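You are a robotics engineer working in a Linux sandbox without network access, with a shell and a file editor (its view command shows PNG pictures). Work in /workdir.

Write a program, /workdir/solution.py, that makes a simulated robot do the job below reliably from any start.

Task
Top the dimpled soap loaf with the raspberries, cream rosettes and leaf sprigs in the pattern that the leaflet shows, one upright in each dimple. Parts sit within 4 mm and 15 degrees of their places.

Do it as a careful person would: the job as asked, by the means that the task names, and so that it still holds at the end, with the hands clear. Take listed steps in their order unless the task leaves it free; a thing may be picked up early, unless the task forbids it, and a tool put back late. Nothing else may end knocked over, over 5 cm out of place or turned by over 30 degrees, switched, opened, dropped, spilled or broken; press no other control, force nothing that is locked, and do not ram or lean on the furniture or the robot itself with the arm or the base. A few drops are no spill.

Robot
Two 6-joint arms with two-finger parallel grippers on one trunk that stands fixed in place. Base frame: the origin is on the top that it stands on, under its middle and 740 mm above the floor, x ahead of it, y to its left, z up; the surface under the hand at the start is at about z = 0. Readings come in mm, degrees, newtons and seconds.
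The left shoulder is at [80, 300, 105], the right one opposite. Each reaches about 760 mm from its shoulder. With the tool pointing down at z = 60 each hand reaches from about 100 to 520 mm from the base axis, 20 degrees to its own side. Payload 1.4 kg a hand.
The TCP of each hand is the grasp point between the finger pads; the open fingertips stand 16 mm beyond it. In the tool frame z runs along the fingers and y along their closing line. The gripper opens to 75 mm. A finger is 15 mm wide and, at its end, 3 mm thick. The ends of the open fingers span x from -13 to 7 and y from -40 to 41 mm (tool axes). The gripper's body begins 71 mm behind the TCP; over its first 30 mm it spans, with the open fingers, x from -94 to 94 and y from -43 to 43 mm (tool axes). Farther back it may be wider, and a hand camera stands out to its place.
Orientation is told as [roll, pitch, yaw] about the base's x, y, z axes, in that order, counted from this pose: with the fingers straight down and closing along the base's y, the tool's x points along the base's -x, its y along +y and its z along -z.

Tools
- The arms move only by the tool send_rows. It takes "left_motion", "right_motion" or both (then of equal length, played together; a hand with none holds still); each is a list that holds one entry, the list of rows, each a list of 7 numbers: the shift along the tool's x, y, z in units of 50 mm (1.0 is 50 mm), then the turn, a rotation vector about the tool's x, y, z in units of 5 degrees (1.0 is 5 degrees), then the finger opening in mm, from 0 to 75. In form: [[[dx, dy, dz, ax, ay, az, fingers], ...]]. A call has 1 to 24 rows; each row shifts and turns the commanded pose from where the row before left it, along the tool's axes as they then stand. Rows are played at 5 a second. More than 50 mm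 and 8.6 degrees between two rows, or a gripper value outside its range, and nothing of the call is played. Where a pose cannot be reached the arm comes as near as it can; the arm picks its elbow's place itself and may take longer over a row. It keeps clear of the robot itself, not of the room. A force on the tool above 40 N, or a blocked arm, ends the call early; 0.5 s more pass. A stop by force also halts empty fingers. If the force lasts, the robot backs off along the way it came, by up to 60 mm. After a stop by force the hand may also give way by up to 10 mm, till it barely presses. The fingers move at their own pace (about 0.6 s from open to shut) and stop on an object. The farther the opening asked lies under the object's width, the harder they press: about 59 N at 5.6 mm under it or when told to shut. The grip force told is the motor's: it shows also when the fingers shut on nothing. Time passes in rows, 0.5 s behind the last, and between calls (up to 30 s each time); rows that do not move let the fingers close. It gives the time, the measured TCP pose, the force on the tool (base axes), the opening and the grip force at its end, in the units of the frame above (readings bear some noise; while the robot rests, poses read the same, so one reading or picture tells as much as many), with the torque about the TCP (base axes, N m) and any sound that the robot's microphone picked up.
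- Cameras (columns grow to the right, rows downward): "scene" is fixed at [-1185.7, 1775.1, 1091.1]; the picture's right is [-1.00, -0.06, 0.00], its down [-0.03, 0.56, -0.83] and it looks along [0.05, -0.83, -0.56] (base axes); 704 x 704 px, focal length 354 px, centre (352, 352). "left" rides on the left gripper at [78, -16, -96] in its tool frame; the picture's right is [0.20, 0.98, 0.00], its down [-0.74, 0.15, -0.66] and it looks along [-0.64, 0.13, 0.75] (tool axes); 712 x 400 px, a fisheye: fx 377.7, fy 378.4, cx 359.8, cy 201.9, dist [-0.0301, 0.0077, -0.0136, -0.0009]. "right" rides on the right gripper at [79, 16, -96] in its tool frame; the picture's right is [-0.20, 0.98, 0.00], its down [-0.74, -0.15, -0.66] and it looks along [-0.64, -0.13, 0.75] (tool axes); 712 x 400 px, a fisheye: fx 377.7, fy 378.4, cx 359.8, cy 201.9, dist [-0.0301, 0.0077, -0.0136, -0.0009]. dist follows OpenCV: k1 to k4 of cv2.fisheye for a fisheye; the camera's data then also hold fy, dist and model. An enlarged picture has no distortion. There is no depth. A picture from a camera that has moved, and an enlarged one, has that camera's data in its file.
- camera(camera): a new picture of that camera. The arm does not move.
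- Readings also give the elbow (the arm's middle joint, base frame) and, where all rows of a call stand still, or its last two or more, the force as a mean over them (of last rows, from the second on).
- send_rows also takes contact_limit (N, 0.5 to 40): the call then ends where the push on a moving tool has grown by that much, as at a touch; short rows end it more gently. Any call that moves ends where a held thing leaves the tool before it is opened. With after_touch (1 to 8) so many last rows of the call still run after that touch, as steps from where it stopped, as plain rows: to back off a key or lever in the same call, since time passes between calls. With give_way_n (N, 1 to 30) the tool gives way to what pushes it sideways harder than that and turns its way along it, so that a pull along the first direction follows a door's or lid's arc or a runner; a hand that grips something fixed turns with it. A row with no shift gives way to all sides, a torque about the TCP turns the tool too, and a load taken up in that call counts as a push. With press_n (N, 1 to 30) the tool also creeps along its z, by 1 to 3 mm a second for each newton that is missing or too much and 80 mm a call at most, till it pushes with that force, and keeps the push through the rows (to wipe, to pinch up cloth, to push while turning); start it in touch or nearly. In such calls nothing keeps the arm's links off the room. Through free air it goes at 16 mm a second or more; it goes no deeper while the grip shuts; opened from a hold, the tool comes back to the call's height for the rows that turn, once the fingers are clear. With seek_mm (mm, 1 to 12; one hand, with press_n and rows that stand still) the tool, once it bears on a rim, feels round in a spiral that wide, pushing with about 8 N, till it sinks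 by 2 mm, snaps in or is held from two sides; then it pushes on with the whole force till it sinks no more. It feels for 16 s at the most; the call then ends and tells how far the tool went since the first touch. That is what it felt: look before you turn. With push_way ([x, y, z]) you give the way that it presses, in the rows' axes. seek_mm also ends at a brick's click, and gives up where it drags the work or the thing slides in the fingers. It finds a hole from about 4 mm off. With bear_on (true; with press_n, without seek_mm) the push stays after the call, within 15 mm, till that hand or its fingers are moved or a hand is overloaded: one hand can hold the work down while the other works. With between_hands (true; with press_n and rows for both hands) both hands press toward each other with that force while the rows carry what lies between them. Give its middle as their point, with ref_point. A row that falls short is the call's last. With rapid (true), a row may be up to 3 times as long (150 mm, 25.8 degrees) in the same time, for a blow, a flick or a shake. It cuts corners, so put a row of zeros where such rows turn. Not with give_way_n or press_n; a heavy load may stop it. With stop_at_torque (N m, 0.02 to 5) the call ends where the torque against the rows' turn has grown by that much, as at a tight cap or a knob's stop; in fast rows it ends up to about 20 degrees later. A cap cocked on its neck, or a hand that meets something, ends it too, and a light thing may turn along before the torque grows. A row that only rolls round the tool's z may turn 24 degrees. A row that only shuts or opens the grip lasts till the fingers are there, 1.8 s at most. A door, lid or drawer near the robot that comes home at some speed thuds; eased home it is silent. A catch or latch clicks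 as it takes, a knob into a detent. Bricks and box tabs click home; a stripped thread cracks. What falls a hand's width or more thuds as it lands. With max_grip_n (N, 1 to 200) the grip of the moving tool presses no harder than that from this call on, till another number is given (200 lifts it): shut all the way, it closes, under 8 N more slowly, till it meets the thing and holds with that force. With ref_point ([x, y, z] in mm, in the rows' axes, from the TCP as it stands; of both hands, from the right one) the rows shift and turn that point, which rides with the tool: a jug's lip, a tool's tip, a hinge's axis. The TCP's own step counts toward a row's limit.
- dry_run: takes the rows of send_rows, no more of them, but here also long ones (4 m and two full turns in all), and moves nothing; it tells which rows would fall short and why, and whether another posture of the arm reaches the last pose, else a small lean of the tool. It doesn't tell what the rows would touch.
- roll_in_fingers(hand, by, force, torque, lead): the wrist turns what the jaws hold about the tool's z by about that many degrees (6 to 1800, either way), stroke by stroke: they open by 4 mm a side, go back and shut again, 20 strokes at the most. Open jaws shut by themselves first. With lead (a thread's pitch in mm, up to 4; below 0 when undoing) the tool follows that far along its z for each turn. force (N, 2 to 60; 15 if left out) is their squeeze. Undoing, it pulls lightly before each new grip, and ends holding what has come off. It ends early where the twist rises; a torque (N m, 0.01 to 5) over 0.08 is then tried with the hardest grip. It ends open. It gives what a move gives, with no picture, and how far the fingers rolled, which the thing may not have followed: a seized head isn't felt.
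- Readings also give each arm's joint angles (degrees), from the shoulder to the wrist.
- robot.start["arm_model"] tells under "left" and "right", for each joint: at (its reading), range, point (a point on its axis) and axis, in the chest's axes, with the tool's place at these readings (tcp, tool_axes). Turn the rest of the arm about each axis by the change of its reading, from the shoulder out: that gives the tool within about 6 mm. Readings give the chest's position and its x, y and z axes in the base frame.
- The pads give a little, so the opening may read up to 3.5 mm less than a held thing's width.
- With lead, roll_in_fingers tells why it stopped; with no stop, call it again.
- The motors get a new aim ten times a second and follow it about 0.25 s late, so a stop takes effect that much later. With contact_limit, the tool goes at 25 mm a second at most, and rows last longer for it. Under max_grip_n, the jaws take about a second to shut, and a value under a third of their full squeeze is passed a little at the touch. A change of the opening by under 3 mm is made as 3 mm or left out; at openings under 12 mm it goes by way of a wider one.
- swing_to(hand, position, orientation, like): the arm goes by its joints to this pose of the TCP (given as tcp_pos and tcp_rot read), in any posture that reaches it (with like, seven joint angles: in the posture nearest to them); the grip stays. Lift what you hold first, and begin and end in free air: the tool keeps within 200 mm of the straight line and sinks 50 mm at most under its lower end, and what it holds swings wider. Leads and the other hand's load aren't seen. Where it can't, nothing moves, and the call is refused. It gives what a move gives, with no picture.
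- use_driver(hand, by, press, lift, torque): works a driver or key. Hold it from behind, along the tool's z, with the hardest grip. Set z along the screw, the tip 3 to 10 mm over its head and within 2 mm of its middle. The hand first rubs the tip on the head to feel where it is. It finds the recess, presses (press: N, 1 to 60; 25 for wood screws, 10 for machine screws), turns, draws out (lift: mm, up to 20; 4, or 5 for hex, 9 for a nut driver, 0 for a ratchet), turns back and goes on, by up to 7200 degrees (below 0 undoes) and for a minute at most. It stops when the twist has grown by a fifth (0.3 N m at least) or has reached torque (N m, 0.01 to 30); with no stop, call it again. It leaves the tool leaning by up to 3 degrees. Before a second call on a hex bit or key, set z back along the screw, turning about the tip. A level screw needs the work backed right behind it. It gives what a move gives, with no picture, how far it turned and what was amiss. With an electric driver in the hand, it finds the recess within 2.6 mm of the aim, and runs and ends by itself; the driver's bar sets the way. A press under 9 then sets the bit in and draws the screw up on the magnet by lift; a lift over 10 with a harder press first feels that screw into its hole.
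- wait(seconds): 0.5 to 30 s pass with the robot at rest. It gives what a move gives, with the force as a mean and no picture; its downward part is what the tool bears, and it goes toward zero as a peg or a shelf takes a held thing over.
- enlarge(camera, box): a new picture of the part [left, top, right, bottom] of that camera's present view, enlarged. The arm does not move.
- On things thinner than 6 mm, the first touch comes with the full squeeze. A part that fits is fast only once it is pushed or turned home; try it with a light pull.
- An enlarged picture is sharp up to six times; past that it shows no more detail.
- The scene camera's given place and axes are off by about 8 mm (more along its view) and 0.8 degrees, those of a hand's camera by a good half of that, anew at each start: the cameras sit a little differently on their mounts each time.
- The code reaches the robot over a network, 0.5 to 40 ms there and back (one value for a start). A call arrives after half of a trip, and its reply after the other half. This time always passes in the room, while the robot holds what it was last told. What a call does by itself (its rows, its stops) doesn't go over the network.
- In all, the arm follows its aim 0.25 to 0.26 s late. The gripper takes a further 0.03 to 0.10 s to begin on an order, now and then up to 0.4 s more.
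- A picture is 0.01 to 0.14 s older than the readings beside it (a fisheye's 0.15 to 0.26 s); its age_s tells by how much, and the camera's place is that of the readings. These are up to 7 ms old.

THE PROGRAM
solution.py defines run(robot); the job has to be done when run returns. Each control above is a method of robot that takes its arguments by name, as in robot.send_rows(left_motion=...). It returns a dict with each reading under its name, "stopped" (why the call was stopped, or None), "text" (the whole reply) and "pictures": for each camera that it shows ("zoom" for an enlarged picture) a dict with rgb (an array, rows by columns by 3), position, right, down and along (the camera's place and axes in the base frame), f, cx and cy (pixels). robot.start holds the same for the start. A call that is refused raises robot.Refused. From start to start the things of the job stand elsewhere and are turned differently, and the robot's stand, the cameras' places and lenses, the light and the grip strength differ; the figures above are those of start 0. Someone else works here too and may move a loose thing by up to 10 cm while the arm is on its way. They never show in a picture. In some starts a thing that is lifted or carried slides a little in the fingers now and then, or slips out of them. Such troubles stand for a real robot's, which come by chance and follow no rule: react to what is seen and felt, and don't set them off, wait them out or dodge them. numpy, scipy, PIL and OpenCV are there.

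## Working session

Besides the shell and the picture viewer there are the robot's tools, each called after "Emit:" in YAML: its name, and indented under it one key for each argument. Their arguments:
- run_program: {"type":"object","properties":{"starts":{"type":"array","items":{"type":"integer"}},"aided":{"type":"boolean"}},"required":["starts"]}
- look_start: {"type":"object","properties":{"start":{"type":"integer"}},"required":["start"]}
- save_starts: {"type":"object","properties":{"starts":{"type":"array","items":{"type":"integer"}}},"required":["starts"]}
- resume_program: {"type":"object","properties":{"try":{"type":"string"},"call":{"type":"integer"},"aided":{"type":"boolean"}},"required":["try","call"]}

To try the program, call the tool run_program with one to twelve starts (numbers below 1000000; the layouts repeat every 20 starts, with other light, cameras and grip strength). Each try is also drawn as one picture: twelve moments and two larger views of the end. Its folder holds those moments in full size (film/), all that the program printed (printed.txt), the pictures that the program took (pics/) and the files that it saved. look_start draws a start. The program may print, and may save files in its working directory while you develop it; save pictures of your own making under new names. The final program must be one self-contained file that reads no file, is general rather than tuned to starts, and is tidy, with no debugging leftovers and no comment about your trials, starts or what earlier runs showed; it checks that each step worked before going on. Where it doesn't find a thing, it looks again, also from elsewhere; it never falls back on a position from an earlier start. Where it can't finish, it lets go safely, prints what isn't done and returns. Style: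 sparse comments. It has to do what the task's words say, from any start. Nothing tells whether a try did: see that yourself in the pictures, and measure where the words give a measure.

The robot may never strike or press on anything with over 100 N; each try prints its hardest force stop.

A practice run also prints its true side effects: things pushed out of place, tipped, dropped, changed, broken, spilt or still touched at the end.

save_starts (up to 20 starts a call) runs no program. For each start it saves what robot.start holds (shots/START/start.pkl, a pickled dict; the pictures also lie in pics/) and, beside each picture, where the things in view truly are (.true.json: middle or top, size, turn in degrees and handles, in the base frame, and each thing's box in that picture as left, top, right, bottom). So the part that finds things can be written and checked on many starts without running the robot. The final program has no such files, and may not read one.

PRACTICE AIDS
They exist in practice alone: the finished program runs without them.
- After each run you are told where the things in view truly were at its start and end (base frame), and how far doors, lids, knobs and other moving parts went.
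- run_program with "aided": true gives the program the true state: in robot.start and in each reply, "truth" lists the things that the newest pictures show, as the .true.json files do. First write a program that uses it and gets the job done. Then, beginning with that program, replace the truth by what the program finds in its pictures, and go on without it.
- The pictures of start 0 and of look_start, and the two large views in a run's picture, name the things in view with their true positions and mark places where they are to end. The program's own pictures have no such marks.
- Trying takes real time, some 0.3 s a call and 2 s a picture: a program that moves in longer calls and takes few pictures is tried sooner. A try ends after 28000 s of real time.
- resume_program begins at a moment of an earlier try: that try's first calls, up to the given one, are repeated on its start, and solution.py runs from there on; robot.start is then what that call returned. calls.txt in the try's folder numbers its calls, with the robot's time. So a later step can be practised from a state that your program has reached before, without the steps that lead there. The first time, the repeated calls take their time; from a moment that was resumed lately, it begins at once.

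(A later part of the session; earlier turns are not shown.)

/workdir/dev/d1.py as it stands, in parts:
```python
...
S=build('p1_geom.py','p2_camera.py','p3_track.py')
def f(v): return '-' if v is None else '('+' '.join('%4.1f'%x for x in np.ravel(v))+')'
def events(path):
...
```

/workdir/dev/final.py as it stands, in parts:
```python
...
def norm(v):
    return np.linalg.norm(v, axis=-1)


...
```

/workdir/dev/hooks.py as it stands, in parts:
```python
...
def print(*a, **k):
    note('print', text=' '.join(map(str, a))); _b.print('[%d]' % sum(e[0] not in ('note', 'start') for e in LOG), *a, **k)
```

Emit:
run_program:
  starts: [1,2,5,6,7,8,9,11,12,14,15,17]
  aided: true

```text
start 1: the program ran to its end; ended at 81 s after 37 calls; force stops 0; side effects: none; picture: runs/013_start1/film.png
truly, at the start (base frame, mm): dimpled soap loaf middle [226.0, -19.0, 44.0], turned -139.0 degrees; raspberry embed middle [226.0, 331.0, 14.0], turned -90.0 degrees; raspberry embed middle [226.0, 285.0, 14.0], turned -43.0 degrees; raspberry embed middle [272.0, 331.0, 14.0], turned 51.0 degrees; raspberry embed middle [272.0, 285.0, 14.0], turned 98.0 degrees; raspberry embed middle [272.0, 239.0, 14.0], turned 145.0 degrees; raspberry embed middle [318.0, 331.0, 14.0], turned -168.0 degrees; raspberry embed middle [318.0, 285.0, 14.0], turned -121.0 degrees; cream rosette middle [223.0, -249.0, 15.0], turned -90.0 degrees; cream rosette middle [223.0, -295.0, 15.0], turned -43.0 degrees; cream rosette middle [223.0, -341.0, 15.0], turned 4.0 degrees; cream rosette middle [269.0, -249.0, 15.0], turned 51.0 degrees; cream rosette middle [269.0, -295.0, 15.0], turned 98.0 degrees; cream rosette middle [363.0, -356.0, 15.0], turned -58.0 degrees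; leaf sprig middle [315.0, -249.0, 17.0], turned -90.0 degrees; leaf sprig middle [315.0, -295.0, 17.0], turned -43.0 degrees
truly, at the end (base frame, mm): dimpled soap loaf middle [226.0, -19.0, 44.0], turned -139.0 degrees; cream rosette middle [223.0, -249.0, 15.0], turned -90.0 degrees; cream rosette middle [223.0, -295.0, 15.0], turned -43.0 degrees; cream rosette middle [223.0, -341.0, 15.0], turned 4.0 degrees; cream rosette middle [269.0, -249.0, 15.0], turned 51.0 degrees; cream rosette middle [269.0, -295.0, 15.0], turned 98.0 degrees; cream rosette middle [363.0, -356.0, 15.0], turned -58.0 degrees; leaf sprig middle [315.0, -249.0, 17.0], turned -90.0 degrees; leaf sprig middle [315.0, -295.0, 17.0], turned -43.0 degrees; leaf sprig middle [288.0, -339.0, 17.0], turned -74.0 degrees; leaf sprig middle [361.0, -249.0, 17.0], turned 51.0 degrees; leaf sprig middle [361.0, -295.0, 17.0], turned 98.0 degrees; rosette tray middle [292.0, -295.0, 6.0], turned -90.0 degrees; topping leaflet middle [543.0, 54.0, 133.0], turned -91.0 degrees; raspberry tray middle [272.0, 285.0, 6.0], turned -90.0 degrees
[37] the left hand finds no clear way
[37] the left hand finds no clear way
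[37] the left hand finds no clear way
[37] the left hand finds no clear way
Traceback (most recent call last):
  File "solution.py", line 1475, in run
    try: _run(Recorder(robot))
         ~~~~^^^^^^^^^^^^^^^^^
  File "solution.py", line 1449, in run
    Job(robot).work()
    ~~~~~~~~~~~~~~~^^
  File "solution.py", line 1493, in new
    before(*a, **k); return old(*a, **k)
                            ~~~^^^^^^^^^
  File "solution.py", line 1445, in work
    self.park(hand)
    ~~~~~~~~~^^^^^^
  File "solution.py", line 989, in park
    self.travel(hand, self.home(hand))
    ~~~~~~~~~~~^^^^^^^^^^^^^^^^^^^^^^^
  File "solution.py", line 981, in travel
    raise Mishap(f"the {hand.side} hand finds no clear way")
<run_path>.Mishap: the left hand finds no clear way
[37] real 171 s, cpu 4 s, 92 entries

start 2: the program ran to its end; ended at 797 s after 498 calls; force stops 0; side effects: none; picture: runs/013_start2/film.png
truly, at the start (base frame, mm): dimpled soap loaf middle [199.0, 92.0, 44.0], turned 84.0 degrees; raspberry embed middle [176.0, 431.0, 14.0], turned -90.0 degrees; raspberry embed middle [176.0, 385.0, 14.0], turned -43.0 degrees; raspberry embed middle [176.0, 339.0, 14.0], turned 4.0 degrees; raspberry embed middle [222.0, 431.0, 14.0], turned 51.0 degrees; raspberry embed middle [222.0, 385.0, 14.0], turned 98.0 degrees; raspberry embed middle [222.0, 339.0, 14.0], turned 145.0 degrees; raspberry embed middle [268.0, 431.0, 14.0], turned -168.0 degrees; raspberry embed middle [276.0, 333.0, 14.0], turned -150.0 degrees; cream rosette middle [302.0, -254.0, 15.0], turned -165.0 degrees; cream rosette middle [219.0, -195.0, 15.0], turned 98.0 degrees; cream rosette middle [219.0, -241.0, 15.0], turned 145.0 degrees; leaf sprig middle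 [265.0, -149.0, 17.0], turned -90.0 degrees; leaf sprig middle [265.0, -241.0, 17.0], turned 4.0 degrees; leaf sprig middle [311.0, -149.0, 17.0], turned 51.0 degrees; leaf sprig middle [313.0, -214.0, 17.0], turned -116.0 degrees
truly, at the end (base frame, mm): dimpled soap loaf middle [199.0, 92.0, 44.0], turned 84.0 degrees; raspberry embed middle [219.0, 27.0, 83.0], turned 147.0 degrees; raspberry embed middle [188.0, -33.0, 83.0], turned 176.0 degrees; raspberry embed middle [211.0, 218.0, 83.0], turned -97.0 degrees; raspberry embed middle [204.0, 135.0, 83.0], turned -39.0 degrees; raspberry embed middle [195.0, 50.0, 83.0], turned 5.0 degrees; raspberry embed middle [165.0, 33.0, 83.0], turned 82.0 degrees; raspberry embed middle [232.0, 151.0, 83.0], turned 136.0 degrees; raspberry embed middle [180.0, 156.0, 83.0], turned 172.0 degrees; cream rosette middle [237.0, 193.0, 84.0], turned -67.0 degrees; cream rosette middle [162.0, -10.0, 84.0], turned -144.0 degrees; cream rosette middle [175.0, 116.0, 84.0], turned -36.0 degrees; cream rosette middle [208.0, 176.0, 84.0], turned 41.0 degrees; cream rosette middle [190.0, 7.0, 84.0], turned 129.0 degrees; cream rosette middle [224.0, 67.0, 84.0], turned 61.0 degrees; leaf sprig middle [200.0, 92.0, 86.0], turned -44.0 degrees
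[257] the left arm fell short
[283] a cream rosette is not where it was
[307] a cream rosette is not where it was
[330] a cream rosette is not where it was
[434] the part isn't seen in its place
[475] the part isn't seen in its place
[498] real 1837 s, cpu 36 s, 1472 entries

start 5: the program ran to its end; ended at 811 s after 506 calls; force stops 0; side effects: top sprig is still touched; picture: runs/013_start5/film.png
truly, at the start (base frame, mm): dimpled soap loaf middle [312.0, -119.0, 44.0], turned 154.0 degrees; raspberry embed middle [132.0, 46.0, 14.0], turned 49.0 degrees; raspberry embed middle [132.0, 111.0, 14.0], turned 143.0 degrees; raspberry embed middle [165.0, 78.0, 14.0], turned -170.0 degrees; raspberry embed middle [207.0, 118.0, 14.0], turned -159.0 degrees; raspberry embed middle [166.0, 162.0, 14.0], turned -67.0 degrees; cream rosette middle [472.0, -294.0, 15.0], turned -47.0 degrees; cream rosette middle [504.0, -328.0, 15.0], turned 0.0 degrees; cream rosette middle [535.0, -361.0, 15.0], turned 47.0 degrees; cream rosette middle [506.0, -263.0, 15.0], turned 94.0 degrees; cream rosette middle [537.0, -296.0, 15.0], turned 141.0 degrees; cream rosette middle [569.0, -330.0, 15.0], turned -172.0 degrees; leaf sprig middle [540.0, -231.0, 17.0], turned -47.0 degrees; leaf sprig middle [571.0, -265.0, 17.0], turned 0.0 degrees; leaf sprig middle [619.0, -283.0, 17.0], turned -43.0 degrees; leaf sprig middle [574.0, -200.0, 17.0], turned 94.0 degrees
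truly, at the end (base frame, mm): dimpled soap loaf middle [233.0, -168.0, 44.0], turned 152.0 degrees; raspberry embed middle [274.0, -222.0, 83.0], turned -37.0 degrees; raspberry embed middle [271.0, -188.0, 83.0], turned -63.0 degrees; raspberry embed middle [190.0, -116.0, 83.0], turned 30.0 degrees; raspberry embed middle [344.0, -226.0, 83.0], turned -8.0 degrees; raspberry embed middle [301.0, -174.0, 83.0], turned 94.0 degrees; raspberry embed middle [196.0, -149.0, 83.0], turned -156.0 degrees; raspberry embed middle [165.0, -162.0, 83.0], turned -178.0 degrees; raspberry embed middle [120.0, -110.0, 82.0], turned -118.0 degrees; cream rosette middle [265.0, -154.0, 86.0], turned 98.0 degrees; cream rosette middle [202.0, -181.0, 84.0], turned 127.0 degrees; cream rosette middle [315.0, -241.0, 82.0], turned -85.0 degrees; cream rosette middle [308.0, -207.0, 84.0], turned -169.0 degrees; leaf sprig middle [128.0, -142.0, 86.0], turned -13.0 degrees; leaf sprig middle [227.0, -136.0, 86.0], turned 78.0 degrees; leaf sprig middle [619.0, -283.0, 17.0], turned -43.0 degrees
[264] the left hand was stopped: stopped in row 10 (left hand): the held thing left the tool; the commanded pose is now the measured one
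[378] the right hand was stopped: stopped in row 8 (right hand): the held thing left the tool; the commanded pose is now the measured one
[381] a cream rosette is not where it was
[406] a cream rosette is not where it was
[469] the right arm fell short
[495] the part isn't seen in its place
[505] there is no place for a leaf sprig
[505] there is no place for a leaf sprig
[505] there is no place for a leaf sprig
[505] there is no place for a leaf sprig
[506] real 1837 s, cpu 42 s, 1453 entries

start 6: the program ran to its end; ended at 854 s after 544 calls; force stops 0; side effects: none; picture: runs/013_start6/film.png
truly, at the start (base frame, mm): dimpled soap loaf middle [198.0, -15.0, 44.0], turned -103.0 degrees; raspberry embed middle [222.0, 331.0, 14.0], turned 51.0 degrees; raspberry embed middle [279.0, 238.0, 14.0], turned 80.0 degrees; raspberry embed middle [222.0, 239.0, 14.0], turned 145.0 degrees; raspberry embed middle [268.0, 331.0, 14.0], turned -168.0 degrees; raspberry embed middle [268.0, 285.0, 14.0], turned -121.0 degrees; cream rosette middle [173.0, -249.0, 15.0], turned -90.0 degrees; cream rosette middle [173.0, -295.0, 15.0], turned -43.0 degrees; cream rosette middle [304.0, -346.0, 15.0], turned -43.0 degrees; cream rosette middle [219.0, -249.0, 15.0], turned 51.0 degrees; cream rosette middle [219.0, -295.0, 15.0], turned 98.0 degrees; cream rosette middle [219.0, -341.0, 15.0], turned 145.0 degrees; leaf sprig middle [265.0, -249.0, 17.0], turned -90.0 degrees; leaf sprig middle [265.0, -295.0, 17.0], turned -43.0 degrees; leaf sprig middle [174.0, -341.0, 17.0], turned -129.0 degrees; leaf sprig middle [311.0, -249.0, 17.0], turned 51.0 degrees
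truly, at the end (base frame, mm): dimpled soap loaf middle [198.0, -15.0, 44.0], turned -103.0 degrees; raspberry embed middle [211.0, -81.0, 83.0], turned 30.0 degrees; raspberry embed middle [170.0, -136.0, 83.0], turned -37.0 degrees; raspberry embed middle [158.0, -70.0, 83.0], turned 11.0 degrees; raspberry embed middle [238.0, 41.0, 83.0], turned 81.0 degrees; raspberry embed middle [189.0, -54.0, 83.0], turned 96.0 degrees; raspberry embed middle [187.0, 53.0, 83.0], turned 152.0 degrees; raspberry embed middle [208.0, 27.0, 83.0], turned -177.0 degrees; cream rosette middle [180.0, -97.0, 84.0], turned -34.0 degrees; cream rosette middle [148.0, -112.0, 84.0], turned -34.0 degrees; cream rosette middle [220.0, -41.0, 84.0], turned 51.0 degrees; cream rosette middle [218.0, 66.0, 84.0], turned -156.0 degrees; cream rosette middle [177.0, 11.0, 84.0], turned -20.0 degrees; leaf sprig middle [168.0, -30.0, 86.0], turned -93.0 degrees; leaf sprig middle [197.0, 94.0, 86.0], turned 68.0 degrees; leaf sprig middle [202.0, -123.0, 86.0], turned -66.0 degrees
[544] real 1889 s, cpu 36 s, 1535 entries

start 7: the program ran to its end; ended at 458 s after 262 calls; force stops 0; side effects: none; picture: runs/013_start7/film.png
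truly, at the start (base frame, mm): dimpled soap loaf middle [184.0, 39.0, 44.0], turned -71.0 degrees; raspberry embed middle [225.0, 375.0, 14.0], turned 55.0 degrees; raspberry embed middle [228.0, 329.0, 14.0], turned 102.0 degrees; raspberry embed middle [231.0, 284.0, 14.0], turned 149.0 degrees; raspberry embed middle [271.0, 378.0, 14.0], turned -164.0 degrees; raspberry embed middle [279.0, 299.0, 14.0], turned -145.0 degrees; cream rosette middle [173.0, -199.0, 15.0], turned -90.0 degrees; cream rosette middle [173.0, -245.0, 15.0], turned -43.0 degrees; cream rosette middle [173.0, -291.0, 15.0], turned 4.0 degrees; cream rosette middle [219.0, -199.0, 15.0], turned 51.0 degrees; cream rosette middle [219.0, -245.0, 15.0], turned 98.0 degrees; cream rosette middle [219.0, -291.0, 15.0], turned 145.0 degrees; leaf sprig middle [265.0, -199.0, 17.0], turned -90.0 degrees; leaf sprig middle [265.0, -245.0, 17.0], turned -43.0 degrees; leaf sprig middle [265.0, -291.0, 17.0], turned 4.0 degrees; leaf sprig middle [304.0, -192.0, 17.0], turned 3.0 degrees
truly, at the end (base frame, mm): dimpled soap loaf middle [184.0, 39.0, 44.0], turned -71.0 degrees; raspberry embed middle [226.0, -79.0, 83.0], turned 100.0 degrees; cream rosette middle [173.0, -199.0, 15.0], turned -90.0 degrees; cream rosette middle [173.0, -245.0, 15.0], turned -43.0 degrees; cream rosette middle [173.0, -291.0, 15.0], turned 4.0 degrees; cream rosette middle [219.0, -199.0, 15.0], turned 51.0 degrees; cream rosette middle [219.0, -245.0, 15.0], turned 98.0 degrees; cream rosette middle [219.0, -291.0, 15.0], turned 145.0 degrees; leaf sprig middle [265.0, -199.0, 17.0], turned -90.0 degrees; leaf sprig middle [265.0, -245.0, 17.0], turned -43.0 degrees; leaf sprig middle [265.0, -291.0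, 17.0], turned 4.0 degrees; leaf sprig middle [304.0, -192.0, 17.0], turned 3.0 degrees; leaf sprig middle [311.0, -245.0, 17.0], turned 98.0 degrees; rosette tray middle [242.0, -245.0, 6.0], turned -90.0 degrees; topping leaflet middle [485.0, -38.0, 133.0], turned -96.0 degrees; short parts rack middle [207.0, -225.0, -284.0], turned -90.0 degrees
Traceback (most recent call last):
  File "solution.py", line 1475, in run
    try: _run(Recorder(robot))
         ~~~~^^^^^^^^^^^^^^^^^
  File "solution.py", line 1449, in run
    Job(robot).work()
    ~~~~~~~~~~~~~~~^^
  File "solution.py", line 1493, in new
    before(*a, **k); return old(*a, **k)
                            ~~~^^^^^^^^^
  File "solution.py", line 1436, in work
    if not self.advance():
           ~~~~~~~~~~~~^^
  File "solution.py", line 1426, in advance
    self.pick(hand, part, grasp)
    ~~~~~~~~~^^^^^^^^^^^^^^^^^^^
  File "solution.py", line 1493, in new
    before(*a, **k); return old(*a, **k)
                            ~~~^^^^^^^^^
  File "solution.py", line 1295, in pick
    self.note_parts(hand, picture)
    ~~~~~~~~~~~~~~~^^^^^^^^^^^^^^^
  File "solution.py", line 1167, in note_parts
    for kind, T in spot_parts(picture, free, TRAY_Z):
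                   ~~~~~~~~~~^^^^^^^^^^^^^^^^^^^^^^^
  File "solution.py", line 611, in spot_parts
    xs, ys = (np.arange(c - 420, c + 420, cell) for c in picture.eye[:2, 3])
    ^^^^^^
  File "solution.py", line 611, in <genexpr>
    xs, ys = (np.arange(c - 420, c + 420, cell) for c in picture.eye[:2, 3])
              ~~~~~~~~~^^^^^^^^^^^^^^^^^^^^^^^^
ValueError: arange: cannot compute length
[262] real 1041 s, cpu 21 s, 723 entries

start 8: the program ran to its end; ended at 881 s after 535 calls; force stops 0; side effects: none; picture: runs/013_start8/film.png
truly, at the start (base frame, mm): dimpled soap loaf middle [225.0, -100.0, 44.0], turned -103.0 degrees; raspberry embed middle [261.0, 230.0, 14.0], turned 54.0 degrees; raspberry embed middle [263.0, 184.0, 14.0], turned 101.0 degrees; raspberry embed middle [266.0, 138.0, 14.0], turned 148.0 degrees; raspberry embed middle [307.0, 233.0, 14.0], turned -165.0 degrees; raspberry embed middle [309.0, 187.0, 14.0], turned -118.0 degrees; cream rosette middle [226.0, -337.0, 15.0], turned -90.0 degrees; cream rosette middle [226.0, -383.0, 15.0], turned -43.0 degrees; cream rosette middle [226.0, -429.0, 15.0], turned 4.0 degrees; cream rosette middle [272.0, -338.0, 15.0], turned 51.0 degrees; cream rosette middle [272.0, -384.0, 15.0], turned 98.0 degrees; cream rosette middle [272.0, -430.0, 15.0], turned 145.0 degrees; leaf sprig middle [318.0, -338.0, 17.0], turned -90.0 degrees; leaf sprig middle [318.0, -384.0, 17.0], turned -43.0 degrees; leaf sprig middle [318.0, -430.0, 17.0], turned 4.0 degrees; leaf sprig middle [361.0, -433.0, 17.0], turned 67.0 degrees
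truly, at the end (base frame, mm): dimpled soap loaf middle [225.0, -100.0, 44.0], turned -103.0 degrees; raspberry embed middle [254.0, 22.0, 83.0], turned -125.0 degrees; raspberry embed middle [185.0, -155.0, 83.0], turned -78.0 degrees; raspberry embed middle [196.0, -223.0, 83.0], turned -45.0 degrees; raspberry embed middle [238.0, -168.0, 83.0], turned 54.0 degrees; raspberry embed middle [214.0, -33.0, 83.0], turned 79.0 degrees; raspberry embed middle [236.0, -61.0, 83.0], turned 103.0 degrees; raspberry embed middle [215.0, -142.0, 83.0], turned 132.0 degrees; raspberry embed middle [267.0, -46.0, 83.0], turned -149.0 degrees; cream rosette middle [276.0, -5.0, 84.0], turned -69.0 degrees; cream rosette middle [246.0, -19.0, 84.0], turned 65.0 degrees; cream rosette middle [247.0, -127.0, 84.0], turned 79.0 degrees; cream rosette middle [204.0, -74.0, 84.0], turned 73.0 degrees; cream rosette middle [207.0, -181.0, 84.0], turned 162.0 degrees; cream rosette middle [175.0, -197.0, 84.0], turned -165.0 degrees; leaf sprig middle [223.0, 8.0, 86.0], turned 96.0 degrees
[89] the right arm fell short
[112] the right arm fell short
[145] the left arm fell short
[156] the right arm fell short
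[440] the part isn't seen in its place
[506] the part isn't seen in its place
[535] real 1925 s, cpu 39 s, 1530 entries

start 9: the program ran to its end; ended at 781 s after 495 calls; force stops 0; side effects: none; picture: runs/013_start9/film.png
truly, at the start (base frame, mm): dimpled soap loaf middle [331.0, 53.0, 44.0], turned -88.0 degrees; raspberry embed middle [270.0, 352.0, 14.0], turned 139.0 degrees; raspberry embed middle [371.0, 286.0, 14.0], turned 70.0 degrees; raspberry embed middle [271.0, 290.0, 14.0], turned 5.0 degrees; raspberry embed middle [315.0, 383.0, 14.0], turned 52.0 degrees; raspberry embed middle [316.0, 337.0, 14.0], turned 99.0 degrees; raspberry embed middle [317.0, 291.0, 14.0], turned 146.0 degrees; raspberry embed middle [361.0, 384.0, 14.0], turned -167.0 degrees; raspberry embed middle [362.0, 338.0, 14.0], turned -120.0 degrees; cream rosette middle [273.0, -199.0, 15.0], turned -90.0 degrees; cream rosette middle [273.0, -245.0, 15.0], turned -43.0 degrees; cream rosette middle [273.0, -291.0, 15.0], turned 4.0 degrees; cream rosette middle [319.0, -199.0, 15.0], turned 51.0 degrees; cream rosette middle [319.0, -245.0, 15.0], turned 98.0 degrees; cream rosette middle [319.0, -291.0, 15.0], turned 145.0 degrees; leaf sprig middle [365.0, -199.0, 17.0], turned -90.0 degrees
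truly, at the end (base frame, mm): dimpled soap loaf middle [331.0, 53.0, 44.0], turned -88.0 degrees; raspberry embed middle [306.0, -10.0, 83.0], turned 105.0 degrees; raspberry embed middle [356.0, 117.0, 83.0], turned 25.0 degrees; raspberry embed middle [336.0, -72.0, 83.0], turned -43.0 degrees; raspberry embed middle [330.0, 96.0, 83.0], turned -2.0 degrees; raspberry embed middle [332.0, 12.0, 83.0], turned 46.0 degrees; raspberry embed middle [361.0, -9.0, 83.0], turned 113.0 degrees; raspberry embed middle [326.0, 180.0, 83.0], turned 154.0 degrees; raspberry embed middle [301.0, 116.0, 83.0], turned -152.0 degrees; cream rosette middle [354.0, 159.0, 84.0], turned -29.0 degrees; cream rosette middle [303.0, 74.0, 84.0], turned -44.0 degrees; cream rosette middle [328.0, 138.0, 86.0], turned 144.0 degrees; cream rosette middle [308.0, -53.0, 86.0], turned 59.0 degrees; cream rosette middle [360.0, 33.0, 84.0], turned 93.0 degrees; cream rosette middle [334.0, -30.0, 84.0], turned -172.0 degrees; leaf sprig middle [332.0, 54.0, 87.0], turned -62.0 degrees
[254] the part isn't seen in its place
[405] the part isn't seen in its place
[425] the part isn't seen in its place
[495] real 1762 s, cpu 35 s, 1451 entries

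start 11: the program ran to its end; ended at 831 s after 519 calls; force stops 0; side effects: none; picture: runs/013_start11/film.png
truly, at the start (base frame, mm): dimpled soap loaf middle [230.0, -17.0, 44.0], turned -49.0 degrees; raspberry embed middle [219.0, 323.0, 14.0], turned -89.0 degrees; raspberry embed middle [220.0, 277.0, 14.0], turned -42.0 degrees; raspberry embed middle [265.0, 324.0, 14.0], turned 52.0 degrees; raspberry embed middle [323.0, 228.0, 14.0], turned -132.0 degrees; raspberry embed middle [267.0, 232.0, 14.0], turned 146.0 degrees; raspberry embed middle [311.0, 325.0, 14.0], turned -167.0 degrees; raspberry embed middle [312.0, 279.0, 14.0], turned -120.0 degrees; cream rosette middle [223.0, -249.0, 15.0], turned -90.0 degrees; cream rosette middle [223.0, -295.0, 15.0], turned -43.0 degrees; cream rosette middle [223.0, -341.0, 15.0], turned 4.0 degrees; cream rosette middle [269.0, -249.0, 15.0], turned 51.0 degrees; cream rosette middle [311.0, -254.0, 15.0], turned -24.0 degrees; cream rosette middle [269.0, -341.0, 15.0], turned 145.0 degrees; leaf sprig middle [355.0, -355.0, 17.0], turned -119.0 degrees; leaf sprig middle [315.0, -295.0, 17.0], turned -43.0 degrees
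truly, at the end (base frame, mm): dimpled soap loaf middle [230.0, -17.0, 44.0], turned -49.0 degrees; raspberry embed middle [314.0, -112.0, 83.0], turned -68.0 degrees; raspberry embed middle [252.0, -82.0, 83.0], turned 41.0 degrees; raspberry embed middle [258.0, -48.0, 83.0], turned -52.0 degrees; raspberry embed middle [291.0, -48.0, 83.0], turned -60.0 degrees; raspberry embed middle [209.0, 48.0, 83.0], turned 128.0 degrees; raspberry embed middle [168.0, 12.0, 83.0], turned 39.0 degrees; raspberry embed middle [203.0, 15.0, 83.0], turned 136.0 degrees; raspberry embed middle [148.0, 78.0, 83.0], turned -178.0 degrees; cream rosette middle [196.0, -19.0, 84.0], turned -39.0 degrees; cream rosette middle [182.0, 79.0, 84.0], turned 79.0 degrees; cream rosette middle [175.0, 47.0, 84.0], turned 99.0 degrees; cream rosette middle [286.0, -81.0, 85.0], turned 50.0 degrees; cream rosette middle [279.0, -115.0, 84.0], turned -15.0 degrees; cream rosette middle [265.0, -16.0, 84.0], turned -149.0 degrees; leaf sprig middle [224.0, -50.0, 86.0], turned -55.0 degrees
[118] the left hand was stopped: stopped in row 6 (left hand): the held thing left the tool; the commanded pose is now the measured one
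[432] the part isn't seen in its place
[519] real 1841 s, cpu 39 s, 1508 entries

start 12: the program ran to its end; ended at 800 s after 521 calls; force stops 0; side effects: none; picture: runs/013_start12/film.png
truly, at the start (base frame, mm): dimpled soap loaf middle [274.0, -98.0, 44.0], turned -93.0 degrees; raspberry embed middle [276.0, 231.0, 14.0], turned -90.0 degrees; raspberry embed middle [364.0, 126.0, 14.0], turned -159.0 degrees; raspberry embed middle [276.0, 139.0, 14.0], turned 4.0 degrees; raspberry embed middle [268.0, 190.0, 14.0], turned -12.0 degrees; raspberry embed middle [322.0, 185.0, 14.0], turned 98.0 degrees; raspberry embed middle [322.0, 139.0, 14.0], turned 145.0 degrees; raspberry embed middle [368.0, 231.0, 14.0], turned -168.0 degrees; raspberry embed middle [368.0, 185.0, 14.0], turned -121.0 degrees; cream rosette middle [273.0, -349.0, 15.0], turned -90.0 degrees; cream rosette middle [290.0, -394.0, 15.0], turned 12.0 degrees; cream rosette middle [273.0, -441.0, 15.0], turned 4.0 degrees; cream rosette middle [319.0, -349.0, 15.0], turned 51.0 degrees; cream rosette middle [363.0, -447.0, 15.0], turned 30.0 degrees; cream rosette middle [319.0, -441.0, 15.0], turned 145.0 degrees; leaf sprig middle [365.0, -349.0, 17.0], turned -90.0 degrees
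truly, at the end (base frame, mm): dimpled soap loaf middle [274.0, -98.0, 44.0], turned -93.0 degrees; raspberry embed middle [298.0, -163.0, 83.0], turned -82.0 degrees; raspberry embed middle [281.0, 28.0, 83.0], turned -179.0 degrees; raspberry embed middle [267.0, -224.0, 83.0], turned -30.0 degrees; raspberry embed middle [243.0, -159.0, 83.0], turned -50.0 degrees; raspberry embed middle [272.0, -140.0, 83.0], turned 57.0 degrees; raspberry embed middle [277.0, -56.0, 83.0], turned 118.0 degrees; raspberry embed middle [250.0, -34.0, 83.0], turned 175.0 degrees; raspberry embed middle [305.0, -37.0, 83.0], turned -163.0 degrees; cream rosette middle [306.0, 6.0, 85.0], turned -31.0 degrees; cream rosette middle [278.0, -13.0, 84.0], turned 88.0 degrees; cream rosette middle [248.0, -76.0, 84.0], turned 59.0 degrees; cream rosette middle [299.0, -121.0, 85.0], turned 63.0 degrees; cream rosette middle [242.0, -201.0, 84.0], turned 75.0 degrees; cream rosette middle [270.0, -183.0, 84.0], turned -145.0 degrees; leaf sprig middle [253.0, 9.0, 86.0], turned -60.0 degrees
[122] a raspberry is not where it was
[253] a cream rosette is not where it was
[431] the part isn't seen in its place
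[454] the part isn't seen in its place
[521] real 1779 s, cpu 36 s, 1512 entries

start 14: the program ran to its end; ended at 765 s after 491 calls; force stops 0; side effects: none; picture: runs/013_start14/film.png
truly, at the start (base frame, mm): dimpled soap loaf middle [228.0, 61.0, 44.0], turned -84.0 degrees; raspberry embed middle [226.0, 381.0, 14.0], turned -90.0 degrees; raspberry embed middle [213.0, 324.0, 14.0], turned -4.0 degrees; raspberry embed middle [226.0, 289.0, 14.0], turned 4.0 degrees; raspberry embed middle [272.0, 381.0, 14.0], turned 51.0 degrees; raspberry embed middle [272.0, 335.0, 14.0], turned 98.0 degrees; raspberry embed middle [272.0, 289.0, 14.0], turned 145.0 degrees; raspberry embed middle [318.0, 381.0, 14.0], turned -168.0 degrees; raspberry embed middle [318.0, 335.0, 14.0], turned -121.0 degrees; cream rosette middle [223.0, -199.0, 15.0], turned -90.0 degrees; cream rosette middle [223.0, -245.0, 15.0], turned -43.0 degrees; cream rosette middle [223.0, -291.0, 15.0], turned 4.0 degrees; cream rosette middle [269.0, -199.0, 15.0], turned 51.0 degrees; cream rosette middle [269.0, -245.0, 15.0], turned 98.0 degrees; cream rosette middle [269.0, -291.0, 15.0], turned 145.0 degrees; leaf sprig middle [315.0, -199.0, 17.0], turned -90.0 degrees
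truly, at the end (base frame, mm): dimpled soap loaf middle [228.0, 61.0, 44.0], turned -84.0 degrees; raspberry embed middle [261.0, 1.0, 83.0], turned -125.0 degrees; raspberry embed middle [243.0, -64.0, 83.0], turned -109.0 degrees; raspberry embed middle [208.0, -5.0, 83.0], turned -29.0 degrees; raspberry embed middle [194.0, 122.0, 83.0], turned 8.0 degrees; raspberry embed middle [224.0, 103.0, 83.0], turned 35.0 degrees; raspberry embed middle [234.0, 19.0, 83.0], turned 107.0 degrees; raspberry embed middle [215.0, 187.0, 83.0], turned 135.0 degrees; raspberry embed middle [248.0, 127.0, 83.0], turned -133.0 degrees; cream rosette middle [220.0, 143.0, 84.0], turned -85.0 degrees; cream rosette middle [199.0, 78.0, 84.0], turned -2.0 degrees; cream rosette middle [244.0, 169.0, 86.0], turned -47.0 degrees; cream rosette middle [213.0, -47.0, 84.0], turned 55.0 degrees; cream rosette middle [237.0, -22.0, 84.0], turned 142.0 degrees; cream rosette middle [257.0, 43.0, 84.0], turned 164.0 degrees; leaf sprig middle [228.0, 62.0, 86.0], turned -47.0 degrees
[400] the part isn't seen in its place
[420] the part isn't seen in its place
[465] the part isn't seen in its place
[491] real 1791 s, cpu 34 s, 1435 entries

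start 15: the program ran to its end; ended at 823 s after 518 calls; force stops 0; side effects: none; picture: runs/013_start15/film.png
truly, at the start (base frame, mm): dimpled soap loaf middle [312.0, -60.0, 44.0], turned -76.0 degrees; raspberry embed middle [276.0, 281.0, 14.0], turned -90.0 degrees; raspberry embed middle [276.0, 235.0, 14.0], turned -43.0 degrees; raspberry embed middle [276.0, 189.0, 14.0], turned 4.0 degrees; raspberry embed middle [322.0, 281.0, 14.0], turned 51.0 degrees; raspberry embed middle [322.0, 235.0, 14.0], turned 98.0 degrees; raspberry embed middle [322.0, 189.0, 14.0], turned 145.0 degrees; raspberry embed middle [369.0, 182.0, 14.0], turned -103.0 degrees; raspberry embed middle [368.0, 235.0, 14.0], turned -121.0 degrees; cream rosette middle [273.0, -299.0, 15.0], turned -90.0 degrees; cream rosette middle [273.0, -345.0, 15.0], turned -43.0 degrees; cream rosette middle [273.0, -391.0, 15.0], turned 4.0 degrees; cream rosette middle [319.0, -299.0, 15.0], turned 51.0 degrees; cream rosette middle [319.0, -345.0, 15.0], turned 98.0 degrees; cream rosette middle [319.0, -391.0, 15.0], turned 145.0 degrees; leaf sprig middle [365.0, -299.0, 17.0], turned -90.0 degrees
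truly, at the end (base frame, mm): dimpled soap loaf middle [312.0, -60.0, 44.0], turned -76.0 degrees; raspberry embed middle [355.0, -115.0, 85.0], turned -29.0 degrees; raspberry embed middle [346.0, -182.0, 83.0], turned -50.0 degrees; raspberry embed middle [303.0, -19.0, 83.0], turned 59.0 degrees; raspberry embed middle [271.0, -5.0, 83.0], turned 153.0 degrees; raspberry embed middle [282.0, 63.0, 83.0], turned -129.0 degrees; raspberry embed middle [322.0, 8.0, 83.0], turned -142.0 degrees; cream rosette middle [312.0, 48.0, 84.0], turned -35.0 degrees; cream rosette middle [291.0, 22.0, 84.0], turned -1.0 degrees; cream rosette middle [280.0, -47.0, 84.0], turned 68.0 degrees; cream rosette middle [333.0, -141.0, 84.0], turned 148.0 degrees; cream rosette middle [312.0, -169.0, 84.0], turned -166.0 degrees; leaf sprig middle [260.0, 34.0, 86.0], turned -61.0 degrees; leaf sprig middle [334.0, -32.0, 86.0], turned 21.0 degrees; leaf sprig middle [312.0, -58.0, 86.0], turned 86.0 degrees; leaf sprig middle [366.0, -154.0, 86.0], turned 138.0 degrees
[83] the right hand was stopped: stopped in row 4 (right hand): the held thing left the tool; the commanded pose is now the measured one
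[337] the part isn't seen in its place
[342] a cream rosette is not where it was
[426] the part isn't seen in its place
[448] the part isn't seen in its place
[468] the part isn't seen in its place
[518] real 1845 s, cpu 38 s, 1514 entries

start 17: the program ran to its end; ended at 861 s after 524 calls; force stops 0; side effects: none; picture: runs/013_start17/film.png
truly, at the start (base frame, mm): dimpled soap loaf middle [258.0, -6.0, 44.0], turned -80.0 degrees; raspberry embed middle [226.0, 331.0, 14.0], turned -90.0 degrees; raspberry embed middle [226.0, 285.0, 14.0], turned -43.0 degrees; raspberry embed middle [272.0, 331.0, 14.0], turned 51.0 degrees; raspberry embed middle [272.0, 285.0, 14.0], turned 98.0 degrees; raspberry embed middle [272.0, 239.0, 14.0], turned 145.0 degrees; raspberry embed middle [318.0, 331.0, 14.0], turned -168.0 degrees; raspberry embed middle [325.0, 291.0, 14.0], turned 147.0 degrees; cream rosette middle [223.0, -249.0, 15.0], turned -90.0 degrees; cream rosette middle [223.0, -295.0, 15.0], turned -43.0 degrees; cream rosette middle [223.0, -341.0, 15.0], turned 4.0 degrees; cream rosette middle [269.0, -249.0, 15.0], turned 51.0 degrees; cream rosette middle [269.0, -295.0, 15.0], turned 98.0 degrees; cream rosette middle [269.0, -341.0, 15.0], turned 145.0 degrees; leaf sprig middle [315.0, -249.0, 17.0], turned -90.0 degrees; leaf sprig middle [315.0, -295.0, 17.0], turned -43.0 degrees
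truly, at the end (base frame, mm): dimpled soap loaf middle [314.0, -24.0, 44.0], turned -78.0 degrees; raspberry embed middle [341.0, -146.0, 83.0], turned -16.0 degrees; raspberry embed middle [305.0, 17.0, 83.0], turned -45.0 degrees; raspberry embed middle [274.0, 32.0, 83.0], turned 139.0 degrees; raspberry embed middle [328.0, 44.0, 83.0], turned 173.0 degrees; raspberry embed middle [287.0, 99.0, 83.0], turned 117.0 degrees; cream rosette middle [332.0, -106.0, 85.0], turned -51.0 degrees; cream rosette middle [319.0, 86.0, 84.0], turned 113.0 degrees; cream rosette middle [297.0, 59.0, 84.0], turned 100.0 degrees; cream rosette middle [310.0, -132.0, 84.0], turned 81.0 degrees; cream rosette middle [285.0, -8.0, 84.0], turned 139.0 degrees; cream rosette middle [345.0, -39.0, 84.0], turned -171.0 degrees; leaf sprig middle [266.0, 72.0, 86.0], turned -72.0 degrees; leaf sprig middle [337.0, 2.0, 86.0], turned -25.0 degrees; leaf sprig middle [314.0, -24.0, 86.0], turned -56.0 degrees; leaf sprig middle [364.0, -120.0, 86.0], turned 62.0 degrees
[48] new stand loaf [317.3 -21.1   1.8]
[51] new stand card [463.7  23.6  -1.6]
[63] new stand tray1 [ 286.8 -300.6    1.6]
[65] new stand tray0 [277.8 282.2   1.6]
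[428] the part isn't seen in its place
[524] real 1861 s, cpu 39 s, 1502 entries
```

```bash
cd /workdir/dev; cat > d2.py <<'E'
"""summary per run: end states and the odd picks"""
from d1 import *
allc=[]
for path in sorted(glob.glob('/workdir/runs/'+sys.argv[1])):
    cs=events(path); allc+=cs; print(path[-12:],len(cs),'picks')
    for c in cs:
        e=c.get('end')
        odd=(e and (e[2]>3 or S.norm(e[0])>3)) or any('place' not in m for m in c['msg'])
        if odd: print('  ',c['n'],c['side'][0],'RWL'[c['kind']],'t%.0f'%(np.arcsin(-c['grasp'][2,0])/S.DEG),'z%.1f'%(c['gp'][2,3]-4) if 'gp' in c else '',' '.join('%s%s/%d'%(w[0],f(e),t) for w,e,t,p,_ in c['inh'][1:][-1:]),' '.join(f(e) for ok,e in c['low']),'end',e and (f(e[0]),*e[1:]),*[m[-12:] for m in c['msg']][:2])
for k in range(3):
    E=np.array([c['inh'][-1][1] for c in allc if c['kind']==k and len(c['inh'])>1 and c['inh'][-1][0]=='place']); Lw=np.array([c['low'][-1][1] for c in allc if c['kind']==k and c['low']])
    print('RWL'[k],len(E),'in hand',f(np.median(E,0)),f(E.std(0)),'lowered',f(np.median(Lw,0)),f(Lw.std(0)))
E
python d2.py '013*'
```

```text
s/013_start1 0 picks
/013_start11 20 picks
   109 l R t-10 z4.2   end None SLIP
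   350 r W t-0 z3.5 p( 1.2 -0.8  0.2)/0 (-0.6 -0.7  0.4) end ('( 0.5 -1.0)', 85.0, 11)
   393 r L t10 z3.4 c(-0.0  1.0  0.3)/1 ( 0.7  0.2  1.7) end ('(32.2 12.0)', 83.0, 0)
   414 r L t10 z4.4  (-0.0 -0.1  0.7) end ('(-22.5 25.0)', 83.0, 0) in its place
   433 r L t10 z3.5  (-0.4  0.5  2.7) end ('(-2.5 33.9)', 84.0, 0)
   471 r L t-0 z3.0  (-0.1  0.4  2.3) end ('(-25.8 -22.1)', 83.0, 0)
/013_start12 21 picks
   117 l R t28    end None where it was
   249 l W t10    end None where it was
   253 r W t10 z4.6 p( 0.8  0.3 -2.3)/1 ( 0.1  0.1  3.6) end ('(-0.4  0.6)', 85.0, 11)
   318 r W t-0 z4.7 p( 0.1 -0.5 -2.2)/2 (-0.1  0.2  1.3) end ('( 0.1 -0.6)', 85.0, 11)
   407 r L t-0 z2.1  ( 0.3  0.4  2.9) end ('(-19.5 27.4)', 83.0, 0) in its place
   432 r L t10 z4.8  (-0.4  0.4  1.7) end ('(-3.4 33.9)', 84.0, 0) in its place
   455 r L t10 z3.3  ( 0.0  0.2  3.0) end ('(14.1 -31.4)', 83.0, 0)
   475 r L t-0 z2.2  ( 0.2  0.6  2.9) end ('(-20.2 26.3)', 84.0, 0)
/013_start14 19 picks
   220 r W t20 z5.7 p( 1.8 -0.8 -0.5)/0 ( 0.1  0.3  2.5) end ('( 0.8  0.3)', 86.0, 12)
   421 r L t10 z6.0  (-0.7 -0.4  0.0) end ('(18.7 -30.4)', 83.0, 0)
   443 r L t-0 z2.7  (-0.7 -0.4  2.0) end ('(-30.0 -13.0)', 83.0, 0) in its place
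/013_start15 21 picks
   72 r R t28 z5.1   end None SLIP
   88 r R t28 z7.1 p( 2.3 -0.1 -0.3)/2 ( 0.7  0.1  0.7) end ('( 3.5 -0.4)', 83.0, 0)
   133 l R t28 z4.3 p( 2.6  1.6 -1.0)/0 (-0.4  0.1  4.4) end ('( 1.2  1.1)', 85.0, 13)
   338 r W t-0    end None where it was
   403 r L t10 z3.2  ( 0.1  0.1  2.8) end ('(-6.6 32.6)', 83.0, 0) in its place
   427 r L t10 z3.9  ( 0.4  0.2  3.3) end ('(-2.8 34.4)', 84.0, 0) in its place
   449 r L t10 z4.4  (-0.1 -0.9  1.4) end ('(18.8 -28.5)', 83.0, 0) in its place
   469 r L t-0 z2.8  (-0.1 -0.0  3.0) end ('(-27.2 -16.7)', 83.0, 0)
/013_start17 19 picks
   341 r W t-0 z4.4 p( 0.2 -0.2  0.6)/4 (-1.0 -1.1  1.9) end ('( 0.4 -0.2)', 85.0, 11)
   405 r L t10 z5.1  (-0.0 -0.3  0.7) end ('(-24.8 23.8)', 83.0, 0) in its place
   429 r L t10 z4.5  (-0.8  0.4  1.1) end ('(-1.7 33.1)', 84.0, 0)
   449 r L t10 z4.2  (-0.4  0.5  0.8) end ('(16.3 -31.3)', 83.0, 0)
   470 r L t10 z4.0  ( 0.3 -0.2  1.9) end ('(-28.8 -15.6)', 83.0, 0)
s/013_start2 23 picks
   256 l W t28    end None m fell short
   280 r W t-0    end None where it was
   303 r W t10    end None where it was
   328 r W t-0    end None where it was
   368 l L t20 z3.9  (-0.4 -0.1  2.8) end ('(19.1 27.7)', 83.0, 0)
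   391 r L t10 z4.0  (-0.8 -0.0  2.8) end ('( 3.2 34.5)', 83.0, 0)
   435 r L t-0 z4.2  ( 0.2  1.2  0.9) end ('(-30.2 17.1)', 83.0, 0)
   456 r L t-0 z2.9  ( 0.0 -0.2  2.2) end ('(-28.0 -15.9)', 83.0, 0) in its place
s/013_start5 22 picks
   253 l R t10 z4.9   end None SLIP
   272 r R t10 z6.2 p( 0.2  0.6 -3.7)/102 (-0.9  0.2  0.5) end ('(-1.6  1.4)', 82.0, 104)
   363 r W t20 z2.7   end None SLIP
   379 r W t20    end None where it was
   381 r W t20 z3.6 p( 2.8  0.6 -1.3)/6 (-0.6  0.2  3.5) end ('( 0.7 -0.3)', 86.0, 12)
   402 r W t20    end None where it was
   426 r W t20 z3.1 p(-0.0 -1.9 -2.0)/101 ( 0.2  0.3  2.3) end ('( 1.7 -1.0)', 82.0, 108)
   468 r L t20    end None m fell short
   469 r L t28 z6.2  (-0.3 -0.9  1.7) end ('(-30.3 16.4)', 83.0, 0) in its place
s/013_start6 19 picks
   451 r L t-0 z3.6  ( 0.4 -1.1  1.4) end ('(-25.4 23.6)', 83.0, 0)
   473 r L t10 z3.8  (-0.4 -0.2  1.2) end ('(30.3 14.1)', 84.0, 0)
   493 r L t-0 z4.1  ( 0.3  0.1  2.7) end ('(-31.1 -11.6)', 83.0, 0)
s/013_start7 9 picks
s/013_start8 22 picks
   87 r R t20    end None m fell short
   111 r R t28    end None m fell short
   134 l R t20 z3.0 p( 1.5  0.5 -0.7)/1 (-0.0 -0.1  3.2) end ('( 1.1  0.5)', 83.0, 0) m fell short
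   154 r R t28    end None m fell short
   416 r L t-0 z3.5  (-0.3 -0.2  1.7) end ('(-20.3 24.4)', 83.0, 0) in its place
   441 r L t-0 z2.5  (-1.3 -0.7  2.9) end ('(12.0 -32.6)', 83.0, 0)
   463 r L t-0 z4.0  (-0.8  0.3  0.3) end ('(-9.3 32.1)', 84.0, 0)
   485 r L t-0 z3.2  ( 0.7 -0.2  2.4) end ('(-25.0 23.6)', 84.0, 0) in its place
s/013_start9 19 picks
   255 r W t28 z4.5 p( 1.2 -0.0 -0.1)/1 ( 0.6 -1.0  2.5) end ('( 1.0  0.4)', 86.0, 12)
   339 r W t10 z4.9 p( 2.2  0.1  1.6)/2 ( 0.1 -0.4  0.7) end ('( 0.3 -0.2)', 86.0, 12)
   359 r L t28 z4.5  (-0.3  0.3  2.8) end ('(32.3 11.9)', 83.0, 0)
   383 r L t20 z5.0  ( 0.4 -0.2  2.1) end ('(-1.1 34.4)', 83.0, 0) in its place
   406 r L t20 z3.9 p( 2.2  0.4 -0.4)/0 ( 0.4  0.2  3.0) end ('( 1.4 -0.2)', 87.0, 13) in its place
   426 r L t10 z4.0  ( 0.8  0.2  3.0) end ('(12.8 -30.7)', 83.0, 0)
   446 r L t10 z5.3  ( 0.2  0.3  0.3) end ('(-28.5 -16.8)', 83.0, 0)
R 88 in hand ( 0.2  0.1 -0.6) ( 0.7  0.6  0.8) lowered (-0.2  0.1  1.3) ( 0.5  0.4  1.1)
W 60 in hand ( 0.4 -0.1 -0.1) ( 0.8  0.5  0.9) lowered (-0.0 -0.0  1.9) ( 0.4  0.4  1.0)
L 13 in hand ( 0.4 -0.3 -0.5) ( 0.7  0.4  0.7) lowered (-0.1  0.0  2.0) ( 0.5  0.4  0.9)
```

```bash
cd /workdir/dev && ls && wc -l p*.py && cat mk.sh
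```

```text
a1.py
a2.py
a3.py
a4.py
a5.py
b1.py
b2.py
c1.py
c10.py
c2.py
c3.py
c4.py
c5.py
c6.py
c7.py
c8.py
c9.py
cam.py
d1.py
d2.py
data.py
e1.py
e2.py
ex1.py
ex2.py
ex3.py
ex4.py
ex5.py
ex6.py
ex7.py
ex_common.py
final.py
fing.pkl
fing.py
fing2.py
hooks.py
kin.py
lay.py
lib.py
loaf1.py
logs.py
mk.sh
mock.py
mounts.pkl
nom.pkl
old
p1_geom.py
p2_camera.py
p3_track.py
p4_calib.py
p5_parts.py
p6_hand.py
p7_job.py
pv.py
rec.py
replay.py
rows.npy
sub.py
t1.py
t10.py
t11.py
t12.py
t13.py
t14.py
t15.py
t16.py
t2.py
t3.py
t4.py
t5.py
t6.py
t7.py
t8.py
t9.py
view.py
  160 p1_geom.py
   65 p2_camera.py
  243 p3_track.py
   80 p4_calib.py
  132 p5_parts.py
  246 p6_hand.py
  523 p7_job.py
   14 pv.py
 1463 total
#!/bin/bash
cd /workdir/dev
cat p1_geom.py p2_camera.py p3_track.py p4_calib.py p5_parts.py p6_hand.py p7_job.py > final.py
if [ "$1" = final ]; then cp final.py ../solution.py; else cat final.py $1 rec.py hooks.py > ../solution.py; fi
```

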